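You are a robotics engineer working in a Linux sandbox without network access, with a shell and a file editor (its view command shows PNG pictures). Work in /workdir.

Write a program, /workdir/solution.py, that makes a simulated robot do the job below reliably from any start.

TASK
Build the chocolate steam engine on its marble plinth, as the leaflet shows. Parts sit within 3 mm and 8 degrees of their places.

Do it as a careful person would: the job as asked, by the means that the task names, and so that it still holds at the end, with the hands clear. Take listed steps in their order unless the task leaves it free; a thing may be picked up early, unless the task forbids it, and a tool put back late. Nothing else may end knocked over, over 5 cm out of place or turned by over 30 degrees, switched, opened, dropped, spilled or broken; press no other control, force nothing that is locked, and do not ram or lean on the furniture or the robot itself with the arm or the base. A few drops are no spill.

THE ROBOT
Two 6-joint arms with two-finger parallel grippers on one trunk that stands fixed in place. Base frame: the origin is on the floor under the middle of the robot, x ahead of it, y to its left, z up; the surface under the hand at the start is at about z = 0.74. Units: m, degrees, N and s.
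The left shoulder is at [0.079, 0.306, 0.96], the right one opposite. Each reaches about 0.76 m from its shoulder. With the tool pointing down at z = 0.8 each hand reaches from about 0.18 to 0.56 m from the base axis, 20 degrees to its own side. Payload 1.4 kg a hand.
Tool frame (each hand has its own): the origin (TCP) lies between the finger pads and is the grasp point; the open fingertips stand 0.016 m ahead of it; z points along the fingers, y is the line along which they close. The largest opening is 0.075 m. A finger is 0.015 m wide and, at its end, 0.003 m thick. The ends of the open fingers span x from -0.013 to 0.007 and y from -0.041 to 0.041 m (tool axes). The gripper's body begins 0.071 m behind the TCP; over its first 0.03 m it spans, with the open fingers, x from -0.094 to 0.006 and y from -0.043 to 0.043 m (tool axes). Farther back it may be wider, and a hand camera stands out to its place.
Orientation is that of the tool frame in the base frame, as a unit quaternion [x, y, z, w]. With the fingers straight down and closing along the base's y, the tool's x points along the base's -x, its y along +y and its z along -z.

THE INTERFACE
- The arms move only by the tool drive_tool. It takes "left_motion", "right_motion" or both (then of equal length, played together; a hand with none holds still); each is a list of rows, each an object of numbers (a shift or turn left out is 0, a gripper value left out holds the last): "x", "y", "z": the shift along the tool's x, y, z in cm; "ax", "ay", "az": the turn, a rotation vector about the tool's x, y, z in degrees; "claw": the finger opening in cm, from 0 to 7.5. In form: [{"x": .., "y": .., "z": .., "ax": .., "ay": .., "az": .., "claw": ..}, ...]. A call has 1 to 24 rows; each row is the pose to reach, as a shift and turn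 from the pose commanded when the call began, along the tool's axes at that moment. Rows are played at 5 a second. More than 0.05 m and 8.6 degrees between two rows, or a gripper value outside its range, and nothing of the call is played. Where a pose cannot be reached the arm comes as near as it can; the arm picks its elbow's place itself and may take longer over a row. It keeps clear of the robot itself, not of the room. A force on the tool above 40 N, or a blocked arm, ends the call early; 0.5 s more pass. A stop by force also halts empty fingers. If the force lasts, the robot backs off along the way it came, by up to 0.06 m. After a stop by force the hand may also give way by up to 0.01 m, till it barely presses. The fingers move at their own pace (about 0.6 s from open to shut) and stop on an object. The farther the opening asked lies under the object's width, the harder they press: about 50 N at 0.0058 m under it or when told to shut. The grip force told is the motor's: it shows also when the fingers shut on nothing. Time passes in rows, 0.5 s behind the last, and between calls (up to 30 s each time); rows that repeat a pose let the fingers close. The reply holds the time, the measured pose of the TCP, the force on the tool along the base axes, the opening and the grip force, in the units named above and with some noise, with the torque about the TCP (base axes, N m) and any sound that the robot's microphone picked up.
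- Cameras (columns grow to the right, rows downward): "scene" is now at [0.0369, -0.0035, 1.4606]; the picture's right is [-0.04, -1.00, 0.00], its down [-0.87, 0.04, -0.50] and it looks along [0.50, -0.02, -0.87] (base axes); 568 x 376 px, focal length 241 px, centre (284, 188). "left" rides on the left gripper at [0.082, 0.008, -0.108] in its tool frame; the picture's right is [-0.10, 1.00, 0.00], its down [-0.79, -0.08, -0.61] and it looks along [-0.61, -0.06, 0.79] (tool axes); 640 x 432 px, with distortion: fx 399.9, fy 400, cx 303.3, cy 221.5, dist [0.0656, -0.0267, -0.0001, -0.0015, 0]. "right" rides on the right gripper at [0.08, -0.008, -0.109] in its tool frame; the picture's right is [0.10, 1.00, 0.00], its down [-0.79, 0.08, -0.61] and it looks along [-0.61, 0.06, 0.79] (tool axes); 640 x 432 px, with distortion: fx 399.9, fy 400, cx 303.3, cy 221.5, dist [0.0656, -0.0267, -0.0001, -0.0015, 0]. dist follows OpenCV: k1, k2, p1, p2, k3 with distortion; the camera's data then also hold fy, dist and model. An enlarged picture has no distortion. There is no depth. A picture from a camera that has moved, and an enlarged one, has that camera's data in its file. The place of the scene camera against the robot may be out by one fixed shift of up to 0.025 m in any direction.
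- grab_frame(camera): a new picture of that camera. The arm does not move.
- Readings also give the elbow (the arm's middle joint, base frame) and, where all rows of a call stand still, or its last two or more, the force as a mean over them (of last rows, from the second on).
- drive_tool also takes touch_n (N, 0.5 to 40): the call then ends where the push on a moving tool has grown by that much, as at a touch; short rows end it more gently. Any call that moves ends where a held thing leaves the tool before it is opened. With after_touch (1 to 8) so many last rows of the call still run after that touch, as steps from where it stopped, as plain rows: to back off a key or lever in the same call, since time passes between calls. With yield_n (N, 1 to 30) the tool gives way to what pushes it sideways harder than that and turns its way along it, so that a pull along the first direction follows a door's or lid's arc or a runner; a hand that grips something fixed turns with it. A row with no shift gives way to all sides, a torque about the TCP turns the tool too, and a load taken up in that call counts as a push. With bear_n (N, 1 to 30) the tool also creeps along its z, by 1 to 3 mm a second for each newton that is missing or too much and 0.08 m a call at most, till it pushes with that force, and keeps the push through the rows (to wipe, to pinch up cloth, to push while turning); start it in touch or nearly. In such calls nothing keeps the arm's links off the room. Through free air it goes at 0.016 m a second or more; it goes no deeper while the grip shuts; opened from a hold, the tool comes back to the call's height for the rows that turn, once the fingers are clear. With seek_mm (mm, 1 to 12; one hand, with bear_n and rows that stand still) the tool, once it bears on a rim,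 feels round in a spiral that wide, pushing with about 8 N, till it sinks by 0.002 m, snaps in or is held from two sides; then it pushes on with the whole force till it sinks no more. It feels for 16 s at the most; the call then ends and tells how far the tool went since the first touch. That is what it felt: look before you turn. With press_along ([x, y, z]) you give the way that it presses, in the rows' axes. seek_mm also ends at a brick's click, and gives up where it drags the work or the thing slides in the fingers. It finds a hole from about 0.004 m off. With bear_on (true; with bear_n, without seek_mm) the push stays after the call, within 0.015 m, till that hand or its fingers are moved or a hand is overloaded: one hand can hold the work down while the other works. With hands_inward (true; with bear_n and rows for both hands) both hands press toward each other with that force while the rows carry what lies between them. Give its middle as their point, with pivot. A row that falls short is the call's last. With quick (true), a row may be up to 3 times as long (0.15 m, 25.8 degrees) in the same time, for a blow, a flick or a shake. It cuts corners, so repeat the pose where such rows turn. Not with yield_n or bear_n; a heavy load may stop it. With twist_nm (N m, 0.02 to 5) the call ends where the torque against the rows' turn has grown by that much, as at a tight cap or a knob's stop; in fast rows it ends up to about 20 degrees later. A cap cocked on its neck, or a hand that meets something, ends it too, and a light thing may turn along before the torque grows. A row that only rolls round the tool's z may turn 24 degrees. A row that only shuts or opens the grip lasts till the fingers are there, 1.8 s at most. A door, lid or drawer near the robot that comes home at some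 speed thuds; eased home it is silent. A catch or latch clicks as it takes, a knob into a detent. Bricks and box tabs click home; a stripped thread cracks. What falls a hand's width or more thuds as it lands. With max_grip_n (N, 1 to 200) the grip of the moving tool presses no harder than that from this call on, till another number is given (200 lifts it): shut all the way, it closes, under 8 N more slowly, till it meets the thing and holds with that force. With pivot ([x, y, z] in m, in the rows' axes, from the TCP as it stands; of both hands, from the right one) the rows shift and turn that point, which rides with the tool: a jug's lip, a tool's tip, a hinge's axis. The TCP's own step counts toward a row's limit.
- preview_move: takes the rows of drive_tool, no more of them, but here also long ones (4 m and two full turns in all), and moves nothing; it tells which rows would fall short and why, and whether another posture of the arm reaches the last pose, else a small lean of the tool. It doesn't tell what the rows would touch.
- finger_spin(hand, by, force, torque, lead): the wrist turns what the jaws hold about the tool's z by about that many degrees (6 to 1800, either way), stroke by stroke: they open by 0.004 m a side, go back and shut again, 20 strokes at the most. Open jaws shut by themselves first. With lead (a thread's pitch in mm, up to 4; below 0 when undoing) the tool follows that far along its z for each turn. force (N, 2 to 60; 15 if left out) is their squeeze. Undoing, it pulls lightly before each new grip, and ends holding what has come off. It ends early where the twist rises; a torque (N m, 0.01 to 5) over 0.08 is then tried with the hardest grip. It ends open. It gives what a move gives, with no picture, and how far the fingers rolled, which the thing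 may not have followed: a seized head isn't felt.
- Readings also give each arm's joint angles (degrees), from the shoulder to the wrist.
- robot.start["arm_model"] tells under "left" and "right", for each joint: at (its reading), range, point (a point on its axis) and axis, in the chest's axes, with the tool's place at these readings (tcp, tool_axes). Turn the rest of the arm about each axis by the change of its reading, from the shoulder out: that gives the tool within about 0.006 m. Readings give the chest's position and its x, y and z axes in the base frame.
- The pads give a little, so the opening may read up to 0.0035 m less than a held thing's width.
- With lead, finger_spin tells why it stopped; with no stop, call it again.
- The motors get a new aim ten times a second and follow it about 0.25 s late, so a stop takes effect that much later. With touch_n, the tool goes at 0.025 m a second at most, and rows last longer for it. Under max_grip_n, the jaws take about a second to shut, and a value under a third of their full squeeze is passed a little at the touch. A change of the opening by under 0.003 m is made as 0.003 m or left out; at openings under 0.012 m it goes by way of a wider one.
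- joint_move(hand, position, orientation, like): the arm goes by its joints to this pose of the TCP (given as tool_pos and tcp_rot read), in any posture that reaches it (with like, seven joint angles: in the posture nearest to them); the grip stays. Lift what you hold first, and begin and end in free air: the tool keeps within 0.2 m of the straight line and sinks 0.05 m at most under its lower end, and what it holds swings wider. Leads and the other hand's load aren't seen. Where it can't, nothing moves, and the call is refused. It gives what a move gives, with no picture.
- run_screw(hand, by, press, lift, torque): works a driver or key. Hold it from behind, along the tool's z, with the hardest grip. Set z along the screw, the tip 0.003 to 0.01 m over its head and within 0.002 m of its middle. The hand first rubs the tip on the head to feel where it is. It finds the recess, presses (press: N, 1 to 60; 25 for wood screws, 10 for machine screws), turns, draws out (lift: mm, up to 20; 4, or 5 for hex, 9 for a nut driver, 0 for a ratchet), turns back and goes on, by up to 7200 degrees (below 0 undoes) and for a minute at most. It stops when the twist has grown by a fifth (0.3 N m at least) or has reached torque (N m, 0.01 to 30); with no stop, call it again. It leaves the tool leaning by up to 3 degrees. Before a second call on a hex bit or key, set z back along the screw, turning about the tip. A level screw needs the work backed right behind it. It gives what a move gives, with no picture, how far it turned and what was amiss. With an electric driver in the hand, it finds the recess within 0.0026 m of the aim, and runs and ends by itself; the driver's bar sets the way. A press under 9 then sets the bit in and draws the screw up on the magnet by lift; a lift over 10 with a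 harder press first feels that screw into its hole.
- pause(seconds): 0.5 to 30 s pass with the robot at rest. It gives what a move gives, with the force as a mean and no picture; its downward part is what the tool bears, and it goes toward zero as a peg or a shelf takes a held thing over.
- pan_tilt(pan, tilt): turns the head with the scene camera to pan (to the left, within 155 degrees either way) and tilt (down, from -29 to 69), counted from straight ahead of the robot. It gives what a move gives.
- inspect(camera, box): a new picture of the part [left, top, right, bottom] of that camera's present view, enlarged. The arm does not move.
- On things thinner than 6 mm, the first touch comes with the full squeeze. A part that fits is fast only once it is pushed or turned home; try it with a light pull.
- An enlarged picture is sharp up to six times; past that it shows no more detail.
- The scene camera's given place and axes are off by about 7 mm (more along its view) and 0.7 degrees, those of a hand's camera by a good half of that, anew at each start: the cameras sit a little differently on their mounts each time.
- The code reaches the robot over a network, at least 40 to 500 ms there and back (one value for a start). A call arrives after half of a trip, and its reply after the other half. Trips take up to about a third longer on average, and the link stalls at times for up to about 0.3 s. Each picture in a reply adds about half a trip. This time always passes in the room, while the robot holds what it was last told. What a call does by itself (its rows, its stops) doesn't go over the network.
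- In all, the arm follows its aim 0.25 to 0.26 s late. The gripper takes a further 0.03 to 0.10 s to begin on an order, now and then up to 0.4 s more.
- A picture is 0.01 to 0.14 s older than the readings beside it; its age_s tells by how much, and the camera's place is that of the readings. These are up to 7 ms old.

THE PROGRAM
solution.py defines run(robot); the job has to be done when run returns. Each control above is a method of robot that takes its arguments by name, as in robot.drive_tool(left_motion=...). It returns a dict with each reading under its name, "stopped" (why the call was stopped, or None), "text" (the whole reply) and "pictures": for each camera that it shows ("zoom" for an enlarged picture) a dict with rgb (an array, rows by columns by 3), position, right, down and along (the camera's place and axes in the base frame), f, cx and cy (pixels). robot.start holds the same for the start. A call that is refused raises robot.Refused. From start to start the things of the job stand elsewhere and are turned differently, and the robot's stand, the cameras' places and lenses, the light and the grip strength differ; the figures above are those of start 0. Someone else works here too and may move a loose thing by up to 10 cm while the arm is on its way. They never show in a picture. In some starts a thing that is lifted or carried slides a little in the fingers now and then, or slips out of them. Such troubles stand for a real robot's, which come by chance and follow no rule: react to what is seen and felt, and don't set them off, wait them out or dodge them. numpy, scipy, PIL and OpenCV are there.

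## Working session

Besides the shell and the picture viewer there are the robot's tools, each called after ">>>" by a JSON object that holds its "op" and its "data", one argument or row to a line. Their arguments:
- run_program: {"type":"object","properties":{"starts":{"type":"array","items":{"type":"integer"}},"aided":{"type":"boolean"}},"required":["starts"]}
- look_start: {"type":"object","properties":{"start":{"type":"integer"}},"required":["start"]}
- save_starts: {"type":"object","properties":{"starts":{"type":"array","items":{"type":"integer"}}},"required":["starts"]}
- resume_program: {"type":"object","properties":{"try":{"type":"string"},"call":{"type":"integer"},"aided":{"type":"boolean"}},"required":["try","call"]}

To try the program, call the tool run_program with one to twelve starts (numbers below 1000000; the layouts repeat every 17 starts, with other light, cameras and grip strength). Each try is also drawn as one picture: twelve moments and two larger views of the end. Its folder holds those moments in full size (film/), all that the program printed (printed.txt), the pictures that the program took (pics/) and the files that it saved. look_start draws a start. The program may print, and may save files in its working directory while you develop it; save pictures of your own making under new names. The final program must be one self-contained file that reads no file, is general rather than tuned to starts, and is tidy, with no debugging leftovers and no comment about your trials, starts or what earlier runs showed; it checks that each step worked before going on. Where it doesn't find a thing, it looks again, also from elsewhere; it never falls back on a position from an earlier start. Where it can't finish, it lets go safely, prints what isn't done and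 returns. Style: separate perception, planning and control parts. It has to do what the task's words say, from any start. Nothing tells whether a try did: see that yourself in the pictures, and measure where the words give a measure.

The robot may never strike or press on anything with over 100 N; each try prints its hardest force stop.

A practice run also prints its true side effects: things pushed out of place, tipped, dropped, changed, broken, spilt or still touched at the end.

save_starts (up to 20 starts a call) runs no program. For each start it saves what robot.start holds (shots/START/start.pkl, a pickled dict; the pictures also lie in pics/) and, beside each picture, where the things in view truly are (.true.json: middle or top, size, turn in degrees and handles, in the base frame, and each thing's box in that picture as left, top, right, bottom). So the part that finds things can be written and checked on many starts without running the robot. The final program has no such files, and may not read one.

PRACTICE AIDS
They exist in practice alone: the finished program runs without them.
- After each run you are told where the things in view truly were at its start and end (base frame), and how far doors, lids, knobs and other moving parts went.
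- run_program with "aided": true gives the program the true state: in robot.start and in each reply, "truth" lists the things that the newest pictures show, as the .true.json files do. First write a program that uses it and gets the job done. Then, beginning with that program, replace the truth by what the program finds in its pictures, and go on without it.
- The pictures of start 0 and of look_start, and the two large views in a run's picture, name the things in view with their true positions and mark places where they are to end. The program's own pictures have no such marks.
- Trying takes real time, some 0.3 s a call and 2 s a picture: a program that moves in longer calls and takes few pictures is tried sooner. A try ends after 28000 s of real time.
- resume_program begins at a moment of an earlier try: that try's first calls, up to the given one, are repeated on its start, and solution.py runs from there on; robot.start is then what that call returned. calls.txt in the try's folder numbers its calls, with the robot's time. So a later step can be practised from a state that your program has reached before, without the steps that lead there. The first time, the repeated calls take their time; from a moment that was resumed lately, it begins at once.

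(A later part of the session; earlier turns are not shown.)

View /workdir/tmp/a.png

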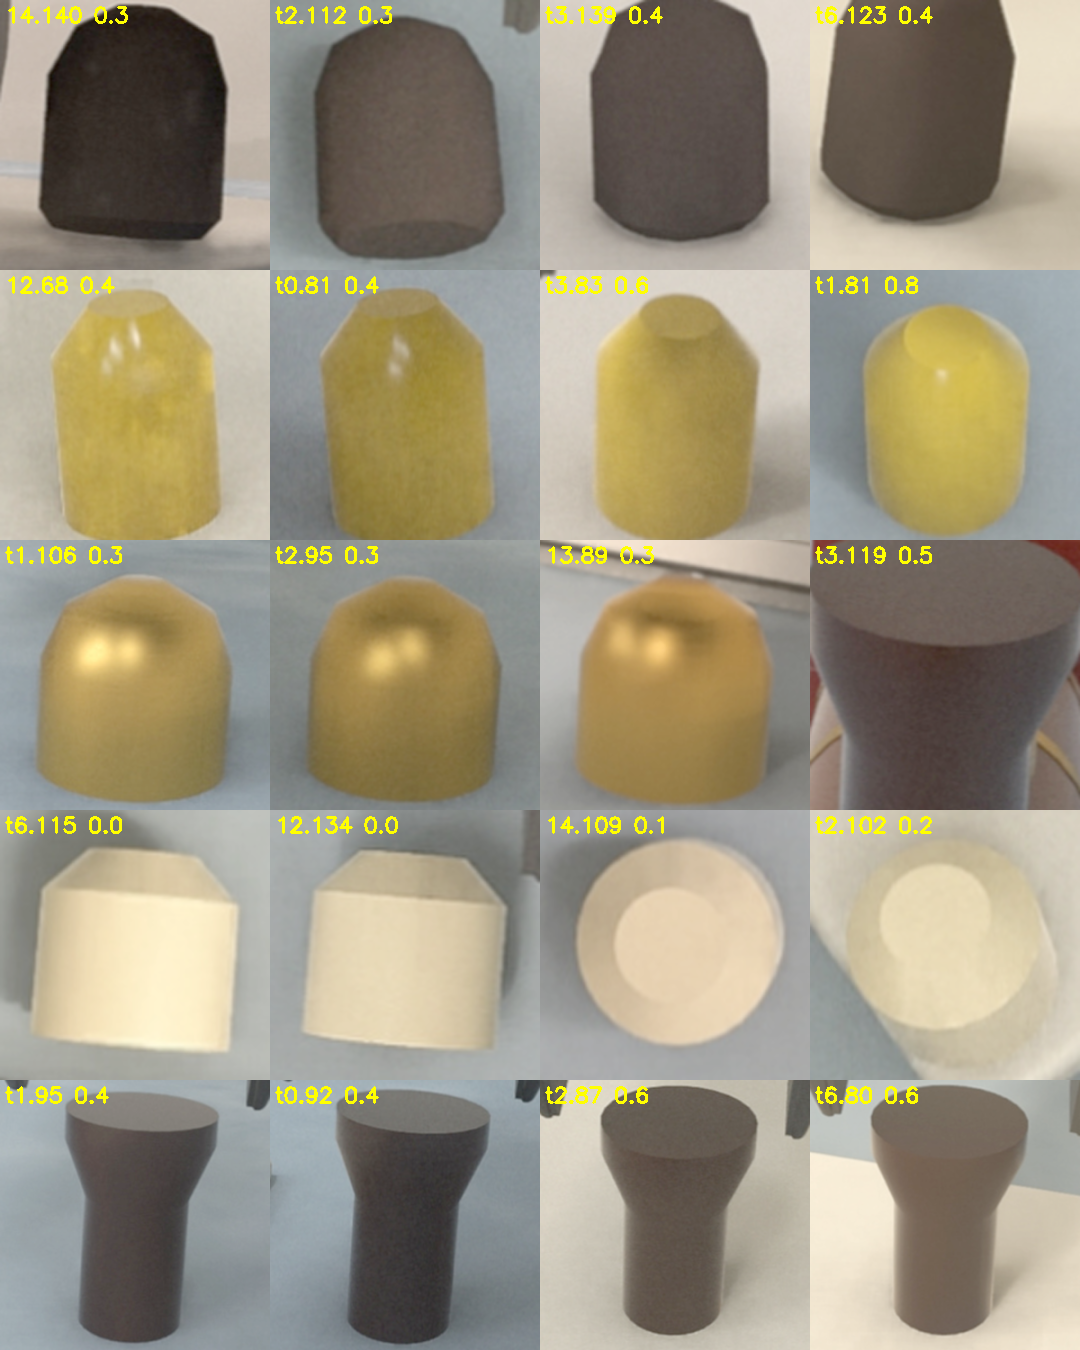

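```bash
cd /workdir; wc -l src/*.py; cat src/10_geometry.py src/20_kinematics.py src/30_solids.py src/40_catalogue.py
```

```text
    86 src/10_geometry.py
    59 src/20_kinematics.py
   164 src/30_solids.py
   263 src/40_catalogue.py
   178 src/50_pictures.py
   160 src/52_fitting.py
   133 src/54_finding.py
   228 src/56_scene.py
   296 src/60_grasping.py
    71 src/62_paths.py
   210 src/70_control.py
   334 src/80_task.py
  2182 total
import functools
import itertools
from dataclasses import dataclass, field

import cv2
import numpy as np
from scipy.optimize import linprog
from scipy.spatial.transform import Rotation

MM = 1e-3
DEG = np.pi / 180
X, Y, Z = np.eye(3)


# ======================================================================================
# Geometry
# ======================================================================================

def unit(v):
    v = np.asarray(v, float)
    return v / np.maximum(np.linalg.norm(v, axis=-1, keepdims=True), 1e-12)


def rot(vector):
    """Rotation matrix (or a stack of them) of a rotation vector."""
    return Rotation.from_rotvec(np.reshape(vector, (-1, 3))).as_matrix().reshape(np.shape(vector) + (3,))


def rotvec(R):
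    return Rotation.from_matrix(np.reshape(R, (-1, 3, 3))).as_rotvec().reshape(np.shape(R)[:-1])


def pose(R=np.eye(3), p=(0, 0, 0)):
    """4 x 4 pose (or a stack of them) from rotation and position."""
    R, p = np.asarray(R, float), np.asarray(p, float)
    T = np.zeros(np.broadcast_shapes(R.shape[:-2], p.shape[:-1]) + (4, 4))
    T[..., :3, :3], T[..., :3, 3], T[..., 3, 3] = R, p, 1
    return T


def shift(p):
    return pose(p=p)


def inv(T):
    Rt = np.swapaxes(T[..., :3, :3], -1, -2)
    return pose(Rt, -(Rt @ T[..., :3, 3:])[..., 0])


def apply(T, points):
    return np.asarray(points) @ np.swapaxes(T[..., :3, :3], -1, -2) + (T[:3, 3] if T.ndim == 2 else T[..., None, :3, 3])


def step_pose(d):
    """Pose of a small step: three shifts and a rotation vector."""
    return pose(rot(d[..., 3:]), d[..., :3])


def pose_step(T):
    return np.concatenate([T[..., :3, 3], rotvec(T[..., :3, :3])], -1)


def turn_between(a, b):
    """The smallest rotation that takes direction a to direction b."""
    a, b = unit(a), unit(b)
    axis = np.cross(a, b)
    if np.linalg.norm(axis) < 1e-9 and a @ b < 0:
        axis = np.cross(a, X if abs(a[0]) < 0.9 else Y) * 1e-9
    return rot(unit(axis) * np.arctan2(np.linalg.norm(axis), a @ b))


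def angle_between(a, b):
    return np.arccos(np.clip(np.sum(unit(a) * unit(b), -1), -1, 1))


def pose_gap(A, B):
    """Distance and angle between two poses."""
    d = pose_step(inv(A) @ B)
    return np.linalg.norm(d[..., :3], axis=-1), np.linalg.norm(d[..., 3:], axis=-1)


def blend(A, B, share):
    """Poses on the straight way from A to B."""
    share = np.asarray(share, float)[..., None]
    turn = rotvec(A[:3, :3].T @ B[:3, :3])
    return pose(A[:3, :3] @ rot(share * turn), A[:3, 3] + share * (B[:3, 3] - A[:3, 3]))


# ======================================================================================
# Arm kinematics
# ======================================================================================

SIDES = ("left", "right")
ARM_BASE = {"left": np.array([0.06, 0.3, 0.96]), "right": np.array([0.06, -0.3, 0.96])}
SHOULDER_OUT, UPPER_ARM, FOREARM, WRIST_LINK = 0.02, 0.264, np.array([0.245, 0, 0.06]), 0.074
WRIST_TO_TCP = np.array([0.044, 0, 0.1663])
TOOL_AT_ZERO = np.array([[0, 0, 1], [0, 1, 0], [-1, 0, 0]], float)
# base yaw, shoulder, elbow, wrist pitch, wrist yaw, roll
JOINT_LOW = np.array([-140, -88, -90, -88, -88, -118]) * DEG
JOINT_HIGH = np.array([140, 118, 175, 88, 88, 118]) * DEG


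def arm_chain(side, q):
    """Shoulder, elbow, wrist and hand centre (..., 4, 3) and the tool pose at joint angles q."""
    q = np.asarray(q, float)
    shape = q.shape[:-1]
    q = q.reshape(-1, 6)
    base = rot(q[:, :1] * Z)
    upper = base @ rot(q[:, 1:2] * Y)
    fore = upper @ rot((q[:, 2:3] - np.pi / 2) * Y)
    link = fore @ rot(q[:, 3:4] * Y)
    tool = link @ rot(q[:, 4:5] * Z) @ rot(q[:, 5:6] * X) @ TOOL_AT_ZERO
    steps = [ARM_BASE[side] + base @ X * SHOULDER_OUT, upper @ Z * UPPER_ARM, fore @ FOREARM, link @ X * WRIST_LINK]
    points = np.cumsum(np.stack(steps, 1), 1)
    return points.reshape(shape + (4, 3)), pose(tool, points[:, 3] + tool @ WRIST_TO_TCP).reshape(shape + (4, 4))


def forward(side, q):
    return arm_chain(side, q)[1]


def inverse(side, T):
    """Joint angles (elbow up) for tool poses, and the room left to the nearest limit (negative: out of reach).

    Each millimetre left to the arm's full stretch counts as a degree of room.
    """
    shape = T.shape[:-2]
    T = T.reshape(-1, 4, 4)
    centre = T[:, :3, 3] - T[:, :3, :3] @ WRIST_TO_TCP - ARM_BASE[side]
    yaw = np.arctan2(centre[:, 1], centre[:, 0])
    M = rot(-yaw[:, None] * Z) @ T[:, :3, :3] @ TOOL_AT_ZERO.T
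    pitch = np.arctan2(-M[:, 2, 0], M[:, 0, 0])
    out = np.hypot(centre[:, 0], centre[:, 1]) - SHOULDER_OUT - WRIST_LINK * np.cos(pitch)
    up = centre[:, 2] + WRIST_LINK * np.sin(pitch)
    fore, crank = np.linalg.norm(FOREARM), np.arctan2(FOREARM[2], FOREARM[0])
    cos_bend = (out ** 2 + up ** 2 - UPPER_ARM ** 2 - fore ** 2) / (2 * UPPER_ARM * fore)
    bend = np.arccos(np.clip(cos_bend, -1, 1))
    shoulder = np.arctan2(out, up) - np.arctan2(fore * np.sin(bend), UPPER_ARM + fore * np.cos(bend))
    elbow = bend + crank
    wrist = (pitch - shoulder - elbow + 1.5 * np.pi) % (2 * np.pi) - np.pi
    q = np.stack([yaw, shoulder, elbow, wrist, np.arcsin(np.clip(M[:, 1, 0], -1, 1)),
                  np.arctan2(-M[:, 1, 2], M[:, 1, 1])], -1)
    stretch_left = (UPPER_ARM + fore - np.hypot(out, up)) / MM * DEG
    room = np.minimum(np.minimum(q - JOINT_LOW, JOINT_HIGH - q).min(-1), stretch_left)
    return q.reshape(shape + (6,)), room.reshape(shape)


# ======================================================================================
# Solid models: unions of convex pieces
# ======================================================================================

TABLE, WHITE, DARK, MILK, RED, CREAM, GOLD, YELLOW, GREY, UNKNOWN = range(10)


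class Piece:
    """A convex solid through a stack of rings of equally many corners (given in mm)."""

    def __init__(self, rings, material):
        rings = np.asarray(rings, float) * MM
        levels, n = rings.shape[:2]
        self.rings, self.material = rings, material
        self.corners = rings.reshape(-1, 3)
        self.low, self.high = self.corners.min(0), self.corners.max(0)
        self.centre = (self.low + self.high) / 2
        self.radius = np.linalg.norm(self.corners - self.centre, axis=1).max()
        after = np.roll(rings, -1, 1)
        sides = np.cross(after[1:] - rings[:-1], rings[1:] - after[:-1]).reshape(-1, 3)
        caps = np.cross(rings[[0, -1]], after[[0, -1]]).sum(1)
        anchors = np.vstack([rings[:-1].reshape(-1, 3), rings[[0, -1], 0]])
        normals = unit(np.vstack([sides, caps]))
        self.normals = normals * np.sign(np.sum(normals * (anchors - self.corners.mean(0)), 1))[:, None]
        self.offsets = (self.corners @ self.normals.T).max(0)
        corner = np.arange(levels * n).reshape(levels, n)
        face = np.vstack([np.full(n, len(sides)), corner[:-1], np.full(n, len(sides) + 1)])
        around = np.stack([corner, np.roll(corner, -1, 1), face[:-1], face[1:]], -1)
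        along = np.stack([corner[:-1], corner[1:], corner[:-1], np.roll(corner[:-1], 1, 1)], -1)
        edges = np.vstack([around.reshape(-1, 4), along.reshape(-1, 4)])
        self.edge_ends, self.edge_normals = self.corners[edges[:, :2]], self.normals[edges[:, 2:]]


def rectangle(x, y, z, inset=0.0):
    (x0, x1), (y0, y1) = [(a + inset, b - inset) for a, b in (x, y)]
    return [(x0, y0, z), (x1, y0, z), (x1, y1, z), (x0, y1, z)]


def span(middle, size):
    return middle - size / 2, middle + size / 2


def block(x, y, z, material, bevel=0.0):
    """A box over three ranges, its top edges bevelled."""
    rings = [rectangle(x, y, z[0]), rectangle(x, y, z[1] - bevel)]
    return Piece(rings + [rectangle(x, y, z[1], bevel)] * (bevel > 0), material)


def along_axis(points, axis):
    """Points given as (u, v, height), with the height laid along axis 0, 1 or 2."""
    return np.roll(points, axis + 1, -1)


def prism(outline, ends, axis, material):
    return Piece(along_axis([[(u, v, h) for u, v in outline] for h in ends], axis), material)


def turned(profile, material, at=(0, 0, 0), axis=2, n=24):
    """A solid of revolution through (height, radius) pairs."""
    angle = np.arange(n) * 2 * np.pi / n
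    rings = [np.stack([r * np.cos(angle), r * np.sin(angle), np.full(n, h)], 1) for h, r in profile]
    return Piece(along_axis(rings, axis) + np.array(at), material)


class Shape:
    """A rigid union of convex pieces."""

    def __init__(self, pieces):
        self.pieces = pieces
        self.corners = np.vstack([p.corners for p in pieces])
        self.low, self.high = self.corners.min(0), self.corners.max(0)
        self.centre = (self.low + self.high) / 2
        self.radius = np.linalg.norm(self.corners - self.centre, axis=1).max()
        self.centres, self.radii = np.array([p.centre for p in pieces]), np.array([p.radius for p in pieces])
        self.edge_ends = np.vstack([p.edge_ends for p in pieces])
        self.edge_normals = np.vstack([p.edge_normals for p in pieces])
        self.edge_sharp = np.sum(self.edge_normals[:, 0] * self.edge_normals[:, 1], 1) < np.cos(50 * DEG)

    def cast(self, origin, rays, hits, owner):
        """Enter into hits where these unit rays (in the shape's frame) meet the shape first."""
        towards = self.centres - origin
        reach = np.sqrt(np.maximum(np.sum(towards ** 2, 1) - self.radii ** 2, 0))
        near = towards @ rays.T >= np.where(reach > 0, reach, -np.inf)[:, None]
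        for k in np.flatnonzero(near.any(1)):
            piece, index = self.pieces[k], np.flatnonzero(near[k])
            gap = piece.offsets - piece.normals @ origin
            front = gap < 0
            if not front.any():
                continue
            nearness = (piece.normals / np.where(np.abs(gap) < 1e-9, 1e-9, gap)[:, None]) @ rays[index].T
            entry = nearness[front].min(0)
            met = (entry > nearness[~front].max(0)) & (entry > hits.nearness[index])
            index = index[met]
            hits.nearness[index], hits.material[index], hits.owner[index] = entry[met], piece.material, owner
            hits.normal[index] = piece.normals[front][nearness[front][:, met].argmin(0)]

    def distance(self, points, far):
        """Signed distance of points from the shape, never overstated, and cut off at far (one value a point)."""
        result = np.array(far, float)
        near = np.flatnonzero(np.maximum(self.low - points, points - self.high).max(1) < far)
        for piece in self.pieces if len(near) else ():
            to_box = np.maximum(piece.low - points[near], points[near] - piece.high)
            to_box = np.linalg.norm(np.maximum(to_box, 0), axis=1) + np.minimum(to_box.max(1), 0)
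            close = to_box < result[near]
            index = near[close]
            to_faces = (points[index] @ piece.normals.T - piece.offsets).max(1, initial=-1.0)
            result[index] = np.minimum(result[index], np.maximum(to_faces, to_box[close]))
        return result

    @functools.cache
    def surface_points(self, spacing):
        """Points about that far apart along the shape's edges."""
        share = np.linspace(0, 1, int(2 * self.radius / spacing) + 2)[:, None, None]
        points = (self.edge_ends[:, 0] * share + self.edge_ends[:, 1] * (1 - share)).reshape(-1, 3)
        return points[np.unique(np.round(points / spacing), axis=0, return_index=True)[1]]


def spread_of(shift_sd, turn_sd):
    """Covariance of a pose step from its standard deviations (one or three for each)."""
    return np.diag(np.concatenate([np.broadcast_to(shift_sd, 3), np.broadcast_to(turn_sd, 3)]) ** 2)


def spread_seen_from(T, spread):
    """The covariance of a frame's steps, as that of the steps of a pose T which rides in that frame."""
    back = inv(T)
    transfer = np.kron(np.eye(2), back[:3, :3])
    transfer[:3, 3:] = np.cross(back[:3, 3], back[:3, :3].T).T
    return transfer @ spread @ transfer.T


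@dataclass(eq=False)
class Body:
    """A pose with, unless it is a camera's, a shape; spread is the pose's covariance in its own axes."""
    pose: np.ndarray
    shape: Shape = None
    spread: np.ndarray = None

    @property
    def centre(self):
        return apply(self.pose, self.shape.centre)

    @property
    def corners(self):
        return apply(self.pose, self.shape.corners)


def merged_shape(bodies):
    """The shape of these bodies together, in the frame of the first."""
    return Shape([Piece(apply(inv(bodies[0].pose) @ body.pose, piece.rings) / MM, piece.material)
                  for body in bodies for piece in body.shape.pieces])


class Hits:
    """What a bundle of rays meets: one over the distance, material, index of the body and surface normal."""

    def __init__(self, origin, rays, bodies):
        n = len(rays)
        self.nearness, self.normal = np.zeros(n), np.zeros((n, 3))
        self.material, self.owner = np.full(n, UNKNOWN), np.full(n, -1)
        for index, body in enumerate(bodies):
            R = body.pose[:3, :3]
            body.shape.cast((origin - body.pose[:3, 3]) @ R, rays @ R, self, index)


# ======================================================================================
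# Catalogue: the parts, where the leaflet puts them, and the hand
# (lengths in mm; x runs from the engine's front to its rear, z is up)
# ======================================================================================

TABLE_Z, BOARD_HEIGHT = 0.74, 6 * MM
BOTH = (-1, 1)


def peg(x, foot, top, radius):
    return turned([(foot, radius), (top - 1.6, radius), (top, radius - 1.6)], CREAM, (x, 0, 0), n=16)


def mirrored(side, a, b):
    return sorted((side * a, side * b))


def plinth_shape():
    pieces = [block(span(0, 250), span(0, 109.6), (0, 18), WHITE), block((109, 118.3), span(0, 59.1), (26, 40), RED)]
    pieces += [block(span(30.15 * (k - 3.5), 11.9), span(0, 80), (18, 20.8), MILK) for k in range(8)]
    pieces += [block(span(0, 236.2), span(22.6 * s, 7.2), (20.8, 25), DARK) for s in BOTH]
    for x in (slot + 8.4 * s for slot in AXLES for s in BOTH):
        outline = [(18, x - 3.1), (43.2, x - 3.1), (46.7, x), (43.2, x + 3.1), (18, x + 3.1)]
        pieces.append(prism(outline, span(0, 34.3), 1, DARK))
    for x in (-32.3, 26):
        pieces += [block(span(x, 15.7), span(0, 27.7), (18, 61), DARK), peg(x, 61, 68.7, 4.2)]
    return Shape(pieces)


def wheelset_shape():
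    pieces = [turned([(-18.6, 4.2), (18.6, 4.2)], DARK, axis=1, n=16)]
    for s in BOTH:
        pieces += [turned([(18.6 * s, 17), (25 * s, 17)], RED, axis=1, n=32),
                   turned([(25 * s, 4.7), (25.6 * s, 4.7)], GOLD, axis=1, n=12)]
    return Shape(pieces)


def footplate_shape():
    pads = [((-67.65, -40.4), span(0, 22.3)), ((-20.4, 6.85), span(0, 22.3)), ((26.4, 37), (8, 19.75)),
            ((37, 59.55), span(0, 39.5)), ((71.15, 95.3), span(0, 45.4))]
    pieces = [block((-99, 101), span(0, 53.9), (0, 8.8), DARK), block((-101.1, -99), span(0, 53.9), (0, 8.8), RED),
              peg(-89.7, 8.8, 18, 3.65)]
    return Shape(pieces + [block(x, y, (8.8, 15.2), CREAM, bevel=1.6) for x, y in pads])


def boiler_shape():
    axis = dict(at=(0, 0, 25.7), axis=0, n=32)
    pieces = [turned([(-46, 19.6), (-44.7, 20.95), (44.7, 20.95), (46, 19.6)], MILK, **axis),
              turned([(-46.7, 17.1), (-45, 17.1)], DARK, **axis), block((-42.3, 41.2), span(0, 31), (0, 11.4), MILK)]
    pieces += [turned([(x - 1.55, 21.5), (x + 1.55, 21.5)], GOLD, **axis) for x in (-17.85, 12.25, 41.35)]
    for x in BOILER_PEGS:
        pieces += [turned([(40, 9.5), (47.7, 9.5)], MILK, (x, 0, 0), n=16), peg(x, 47.7, 56.9, 3.63)]
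    return Shape(pieces)


def walls(length, width, thickness, heights, material):
    x, y = length / 2, width / 2
    return [piece for s in BOTH for piece in (block(mirrored(s, x - thickness, x), (-y, y), heights, material),
                                              block((-x, x), mirrored(s, y - thickness, y), heights, material))]


def cab_shape():
    pieces = walls(42.3, 48.3, 3.83, (0, 29.8), RED) + walls(42.3, 48.3, 3.83, (47.5, 55.9), RED)
    for s, t in itertools.product(BOTH, BOTH):
        pieces += [block(mirrored(s, 17.32, 21.15), mirrored(t, 14.4, 24.15), (29.8, 47.5), RED),
                   block(mirrored(s, 12.4, 21.15), mirrored(t, 20.32, 24.15), (29.8, 47.5), RED)]
    return Shape(pieces)


def bunker_shape():
    return Shape(walls(32.1, 53.2, 3.25, (0, 23.8), MILK) + [block(span(0, 31), span(0, 52), (7, 13), MILK),
                                                             block(span(0, 31), span(0, 2.5), (13, 19.9), MILK)])


def roof_shape():
    arch = [(-27, 6), (27, 6), (27, 10), (14.9, 15.9), (0, 17.6), (-14.9, 15.9), (-27, 10)]
    return Shape([prism(arch, span(0, 48), 0, CREAM), block(span(0, 33.2), span(0, 39.2), (0, 6), CREAM)])


def leaflet_shape():
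    return Shape([prism([(0, 0), (267, 154), (267, 157), (0, 3)], span(0, 432), 1, WHITE)])


def turns_about(axis, count):
    return pose(rot(np.arange(count)[:, None] * 2 * np.pi / count * axis))


@dataclass(eq=False)
class Kind:
    """A sort of part. It can rest with any of downs pointing down; a pinch is (point, closing axis, width, cost)."""
    name: str
    shape: Shape
    symmetries: np.ndarray
    downs: list
    pinches: list
    grip_n: float = 10
    weight_n: float = 0.1
    enough_support: float = 0.6

    def nearest_twin(self, T, other):
        """Of the poses in which the part looks as it does at T, the one that is turned least from the other."""
        twins = T @ self.symmetries
        return twins[pose_gap(twins, other)[1].argmin()]

    def misfit(self, T, goal):
        """How far the part's middle at T is from where it is at the goal, and how far it is visibly turned."""
        offset = apply(T, self.shape.centre) - apply(goal, self.shape.centre)
        if self.spin_axis is None:
            return offset, pose_gap(self.nearest_twin(T, goal), goal)[1]
        return offset, angle_between(self.nearest_twin(T, goal)[:3, :3] @ self.spin_axis, goal[:3, :3] @ self.spin_axis)

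    @property
    def spin_axis(self):
        return unit(rotvec(self.symmetries[1, :3, :3])) if len(self.symmetries) > 2 else None

    def rests(self):
        """Its poses of rest, with the middle over the origin of a level floor."""
        for down in self.downs:
            R = turn_between(down, -Z)
            middle = R @ self.shape.centre
            yield pose(R, [-middle[0], -middle[1], -(self.shape.corners @ R[2]).min()])

    def turned_rests(self, step):
        """The poses of rest at all headings, that far apart, which its symmetries leave distinct."""
        for rest in self.rests():
            keeps_level = np.sum(self.symmetries[:, :3, :3] @ rest[2, :3] @ rest[2, :3] > 0.999)
            yield pose(rot(np.arange(0, 2 * np.pi / keeps_level - 1e-6, step)[:, None] * Z)) @ rest


def both_ways(pinches):
    return [(point, s * axis, width, cost) for point, axis, width, cost in pinches for s in BOTH]


def round_peg(point, width, cost):
    return [(point, axis, width, cost) for axis in turns_about(Z, 12)[:6, :3, 1]]


def box_pinches(length, width, heights):
    """Across the middle of a box at these (height, cost), and near its upper corners."""
    top = max(heights)[0] + 2
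    return ([((0, 0, z), axis, size, cost) for axis, size in ((X, length), (Y, width)) for z, cost in heights]
            + [((s * (length / 2 - 6), 0, top), Y, width, 2) for s in BOTH]
            + [((0, s * (width / 2 - 6), top), X, length, 2) for s in BOTH])


def round_kind(name, profiles, material, downs, pinches, grip_n=8):
    return Kind(name, Shape([turned(profile, material) for profile in profiles]), turns_about(Z, 24), downs,
                [((0, 0, height), Y, width, cost) for height, width, cost in pinches], grip_n)


AXLES, BOILER_PEGS = (-56.2, -8.2, 56.2), (-32.4, -2.3, 26.85)
ONCE, TWICE = turns_about(Z, 1), turns_about(Z, 2)
LEAFLET = Kind("leaflet", leaflet_shape(), ONCE, [-Z], [], enough_support=0.3)
BOARD = Kind("board", Shape([block(span(0, 267.6), span(0, 246.8), (0, 6), WHITE)]), TWICE, [-Z], [])
PLINTH = Kind("plinth", plinth_shape(), ONCE, [-Z], [])
WHEELSET = Kind("wheelset", wheelset_shape(), (TWICE[:, None] @ turns_about(Y, 24)).reshape(-1, 4, 4), [-Z, Y],
                [((0, 0, 0), Y, 51.2, 0), ((0, 21.8, 0), X, 34, 1), ((0, 0, 0), X, 8.4, 1)])
FOOTPLATE = Kind("footplate", footplate_shape(), ONCE, [-Z, Z, Y, -Y], both_ways(
    [((2 + x, 0, 6), Y, 53.9, (x / 18) ** 2) for x in (0, -15, 15, -30, 30, -60, 60)]
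    + [((-6.8, 0, 12.6), X, 27.2, 4), ((0, 0, 12.6), Y, 22.3, 4)]), 25, 1.4)
BOILER = Kind("boiler", boiler_shape(), ONCE, [-Z, X, -X, (0, 1, -0.26), (0, -1, -0.26)], both_ways(
    [((x, 0, 25.7), Y, 42, (x / 14) ** 2) for x in (0, -12, 12, -28, 28)]
    + [((0, 0, 25.7), rot(a * DEG * X) @ Y, 42, (a / 20) ** 2) for a in (-30, -15, 15, 30)]
    + [((-2.3, 0, 28.4), Z, 56.9, 3)] + round_peg((-2.3, 0, 52), 7.3, 5)), 25, 0.9)
CAB = Kind("cab", cab_shape(), TWICE, [-Z, Z, X, Y], box_pinches(42.3, 48.3, [(10, 0.5), (26, 0), (50, 0.5)])
           + [((s * 11, 22.2, 52), t * Y, 3.8, 4) for s in BOTH for t in BOTH]
           + [((19.2, s * 14, 52), t * X, 3.8, 4) for s in BOTH for t in BOTH], 12, 0.3)
BUNKER = Kind("bunker", bunker_shape(), TWICE, [-Z, Z, X, Y], box_pinches(32.1, 53.2, [(12, 0), (18, 0.3)]), 12, 0.2)
ROOF = Kind("roof", roof_shape(), TWICE, [-Z, Z, X],
            [((0, y, z), X, 48, (y / 12) ** 2) for y, z in ((0, 12.5), (-12, 12), (12, 12), (-20, 11), (20, 11))]
            + [((x, 0, 9), Y, 54, 1 + (x / 14) ** 2) for x in (0, -18, 18)], 12, 0.25)
FUNNEL = round_kind("funnel", [[(0, 8.65), (21.8, 8.65)], [(21.8, 8.65), (31.5, 12.6), (37.3, 13)]], DARK,
                    [-Z, Z, (1, 0, -0.125)], [(33, 25.8, 0), (12, 17.3, 0)])
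STEAM_DOME = round_kind("steam dome", [[(0, 11.4), (12.6, 11.4), (18.5, 9.1), (20.7, 6.5), (22, 3)]], GOLD,
                        [-Z, X], [(8, 22.8, 0), (11, 22.8, 1)])
SAND_DOME = round_kind("sand dome", [[(0, 9), (12.9, 9), (17, 5)]], CREAM, [-Z, Z, X], [(8, 18, 0), (11, 18, 1)])
LAMP = round_kind("lamp", [[(0, 8), (15.9, 8), (20.8, 4)]], YELLOW, [-Z, Z, X], [(10, 16, 0), (13.5, 16, 0.7)])
TRUFFLE = round_kind("truffle", [[(0, 7.9), (3, 10), (17.9, 10), (23, 7.8), (24, 3)]], DARK, [-Z, X],
                     [(12, 20, 0), (16, 20, 0.3)], 5)


@dataclass(eq=False)
class Seat:
    """Where a part goes on its carrier, how far above that it first meets what guides it, and from what heights
    it may slide home by itself where the fingers have no room to go all the way."""
    kind: Kind
    carrier: Kind
    place: tuple
    entry: float
    slides: tuple = ()


STEPS = [[Seat(WHEELSET, PLINTH, (x, 0, 42), 20) for x in AXLES],
         [Seat(FOOTPLATE, PLINTH, (-4.05, 0, 61), 7.7)],
         [Seat(BOILER, FOOTPLATE, (-29.85, 0, 8.8), 6.5)],
         [Seat(BUNKER, FOOTPLATE, (83.2, 0, 8.8), 6.5), Seat(CAB, FOOTPLATE, (43, 0, 8.8), 6.5)],
         [Seat(LAMP, FOOTPLATE, (-89.7, 0, 8.8), 9.2, (4, 7))]
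         + [Seat(kind, BOILER, (x, 0, 47.7), 9.2, (5,)) for kind, x in zip((FUNNEL, STEAM_DOME, SAND_DOME), BOILER_PEGS)],
         [Seat(TRUFFLE, BUNKER, (0, 12.3 * s, 13), 11, (3, 6, 9)) for s in BOTH],
         [Seat(ROOF, CAB, (0, 0, 49.9), 6)]]
SEATS = [seat for step in STEPS for seat in step]


@dataclass(eq=False)
class Thing(Body):
    """A body of a known kind; seat is where it sits on the engine, if it does."""
    kind: Kind = None
    seat: Seat = None


# Sections of a finger across the tool's z: z, least and greatest x, inner and outer face from the pad
FINGER = np.array([(16, -1, 4.4, 0, 2.9), (13, -6.9, 6, 0, 2.7), (0, -18.3, 6, 0, 5), (-10, -26.4, 6, 0.4, 6.7),
                   (-16, -31.4, 6, 0.7, 8.4), (-22, -36.1, 6, 0.9, 11.1), (-35, -52.4, 6, 2.8, 16.5),
                   (-46, -94, 6, 3, 26), (-62, -94, 6, 3.5, 28)])
CAMERA_MOUNTS = {"left": ((80, 7.8, -108.5), (-0.098, 0.995, 0), (-0.609, -0.0595, 0.791)),
                 "right": ((80, -7.8, -109.5), (0.098, 0.995, 0), (-0.609, 0.0595, 0.791))}


def camera_pose(position, right, along):
    along = unit(along)
    down = unit(np.cross(along, right))
    return pose(np.stack([np.cross(down, along), down, along], 1), position)


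def nominal_mount(side):
    position, right, along = CAMERA_MOUNTS[side]
    return camera_pose(np.array(position) * MM, right, along)


def finger_shapes(gap):
    """The tips, and the roots with the palm, of the two fingers at that opening (in m), in the tool frame."""
    tips, roots = [], [block((-95, 8), span(0, 140), (-85, -58), GREY)]
    for s in BOTH:
        rings = [rectangle((x0, x1), mirrored(s, gap / MM / 2 + inner, gap / MM / 2 + outer), z)
                 for z, x0, x1, inner, outer in FINGER]
        for k in range(len(rings) - 1):
            (tips if k < 6 else roots).append(Piece(rings[k:k + 2], GREY))
    return Shape(tips), Shape(roots)


def hand_balls(gap):
    """Balls (x, y, z, radius) that fill the hand at that opening (in m), with some spare away from the fingertips."""
    balls = []
    for z in (14.6, 12, 8, 4, 0, -5, -10, -16, -24, -35, -48):
        x0, x1, inner, outer = [np.interp(-z, -FINGER[:, 0], column) for column in FINGER.T[1:]]
        radius = (outer - inner) / 2
        for x in np.linspace(x0 + radius, x1 - radius, int((x1 - x0) / max(4.5, 1.6 * radius)) + 1):
            balls += [(x, s * (gap / MM / 2 + inner + radius), z, radius) for s in BOTH]
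    half = max(34, gap / MM / 2 + 20)
    balls += [(x, y, -73, 16) for x in np.linspace(-84, -5, 5) for y in np.linspace(-half, half, 6)]
    balls += [(-44, 0, z, 34) for z in (-105, -130, -155)] + [(-44, 0, -185, 50)]
    balls += [(x, 0, -122, 9) for x in (0, 18, 36, 54, 70)]
    for side in SIDES:
        corners = np.array(list(itertools.product(BOTH, BOTH, BOTH))) * 7 - 13 * Z
        balls += [(*corner, 7) for corner in apply(nominal_mount(side), corners * MM) / MM]
    return np.array(balls) * MM


TRUNK = Body(np.eye(4), Shape([block((-300, 175), span(0, 850), (500, 900), GREY)]
                              + [turned([(900, 70), (1030, 70)], GREY, (60, y, 0), n=12) for y in (-300, 300)]
                              + [turned([(900, 60), (1500, 60)], GREY, n=12)]))
```

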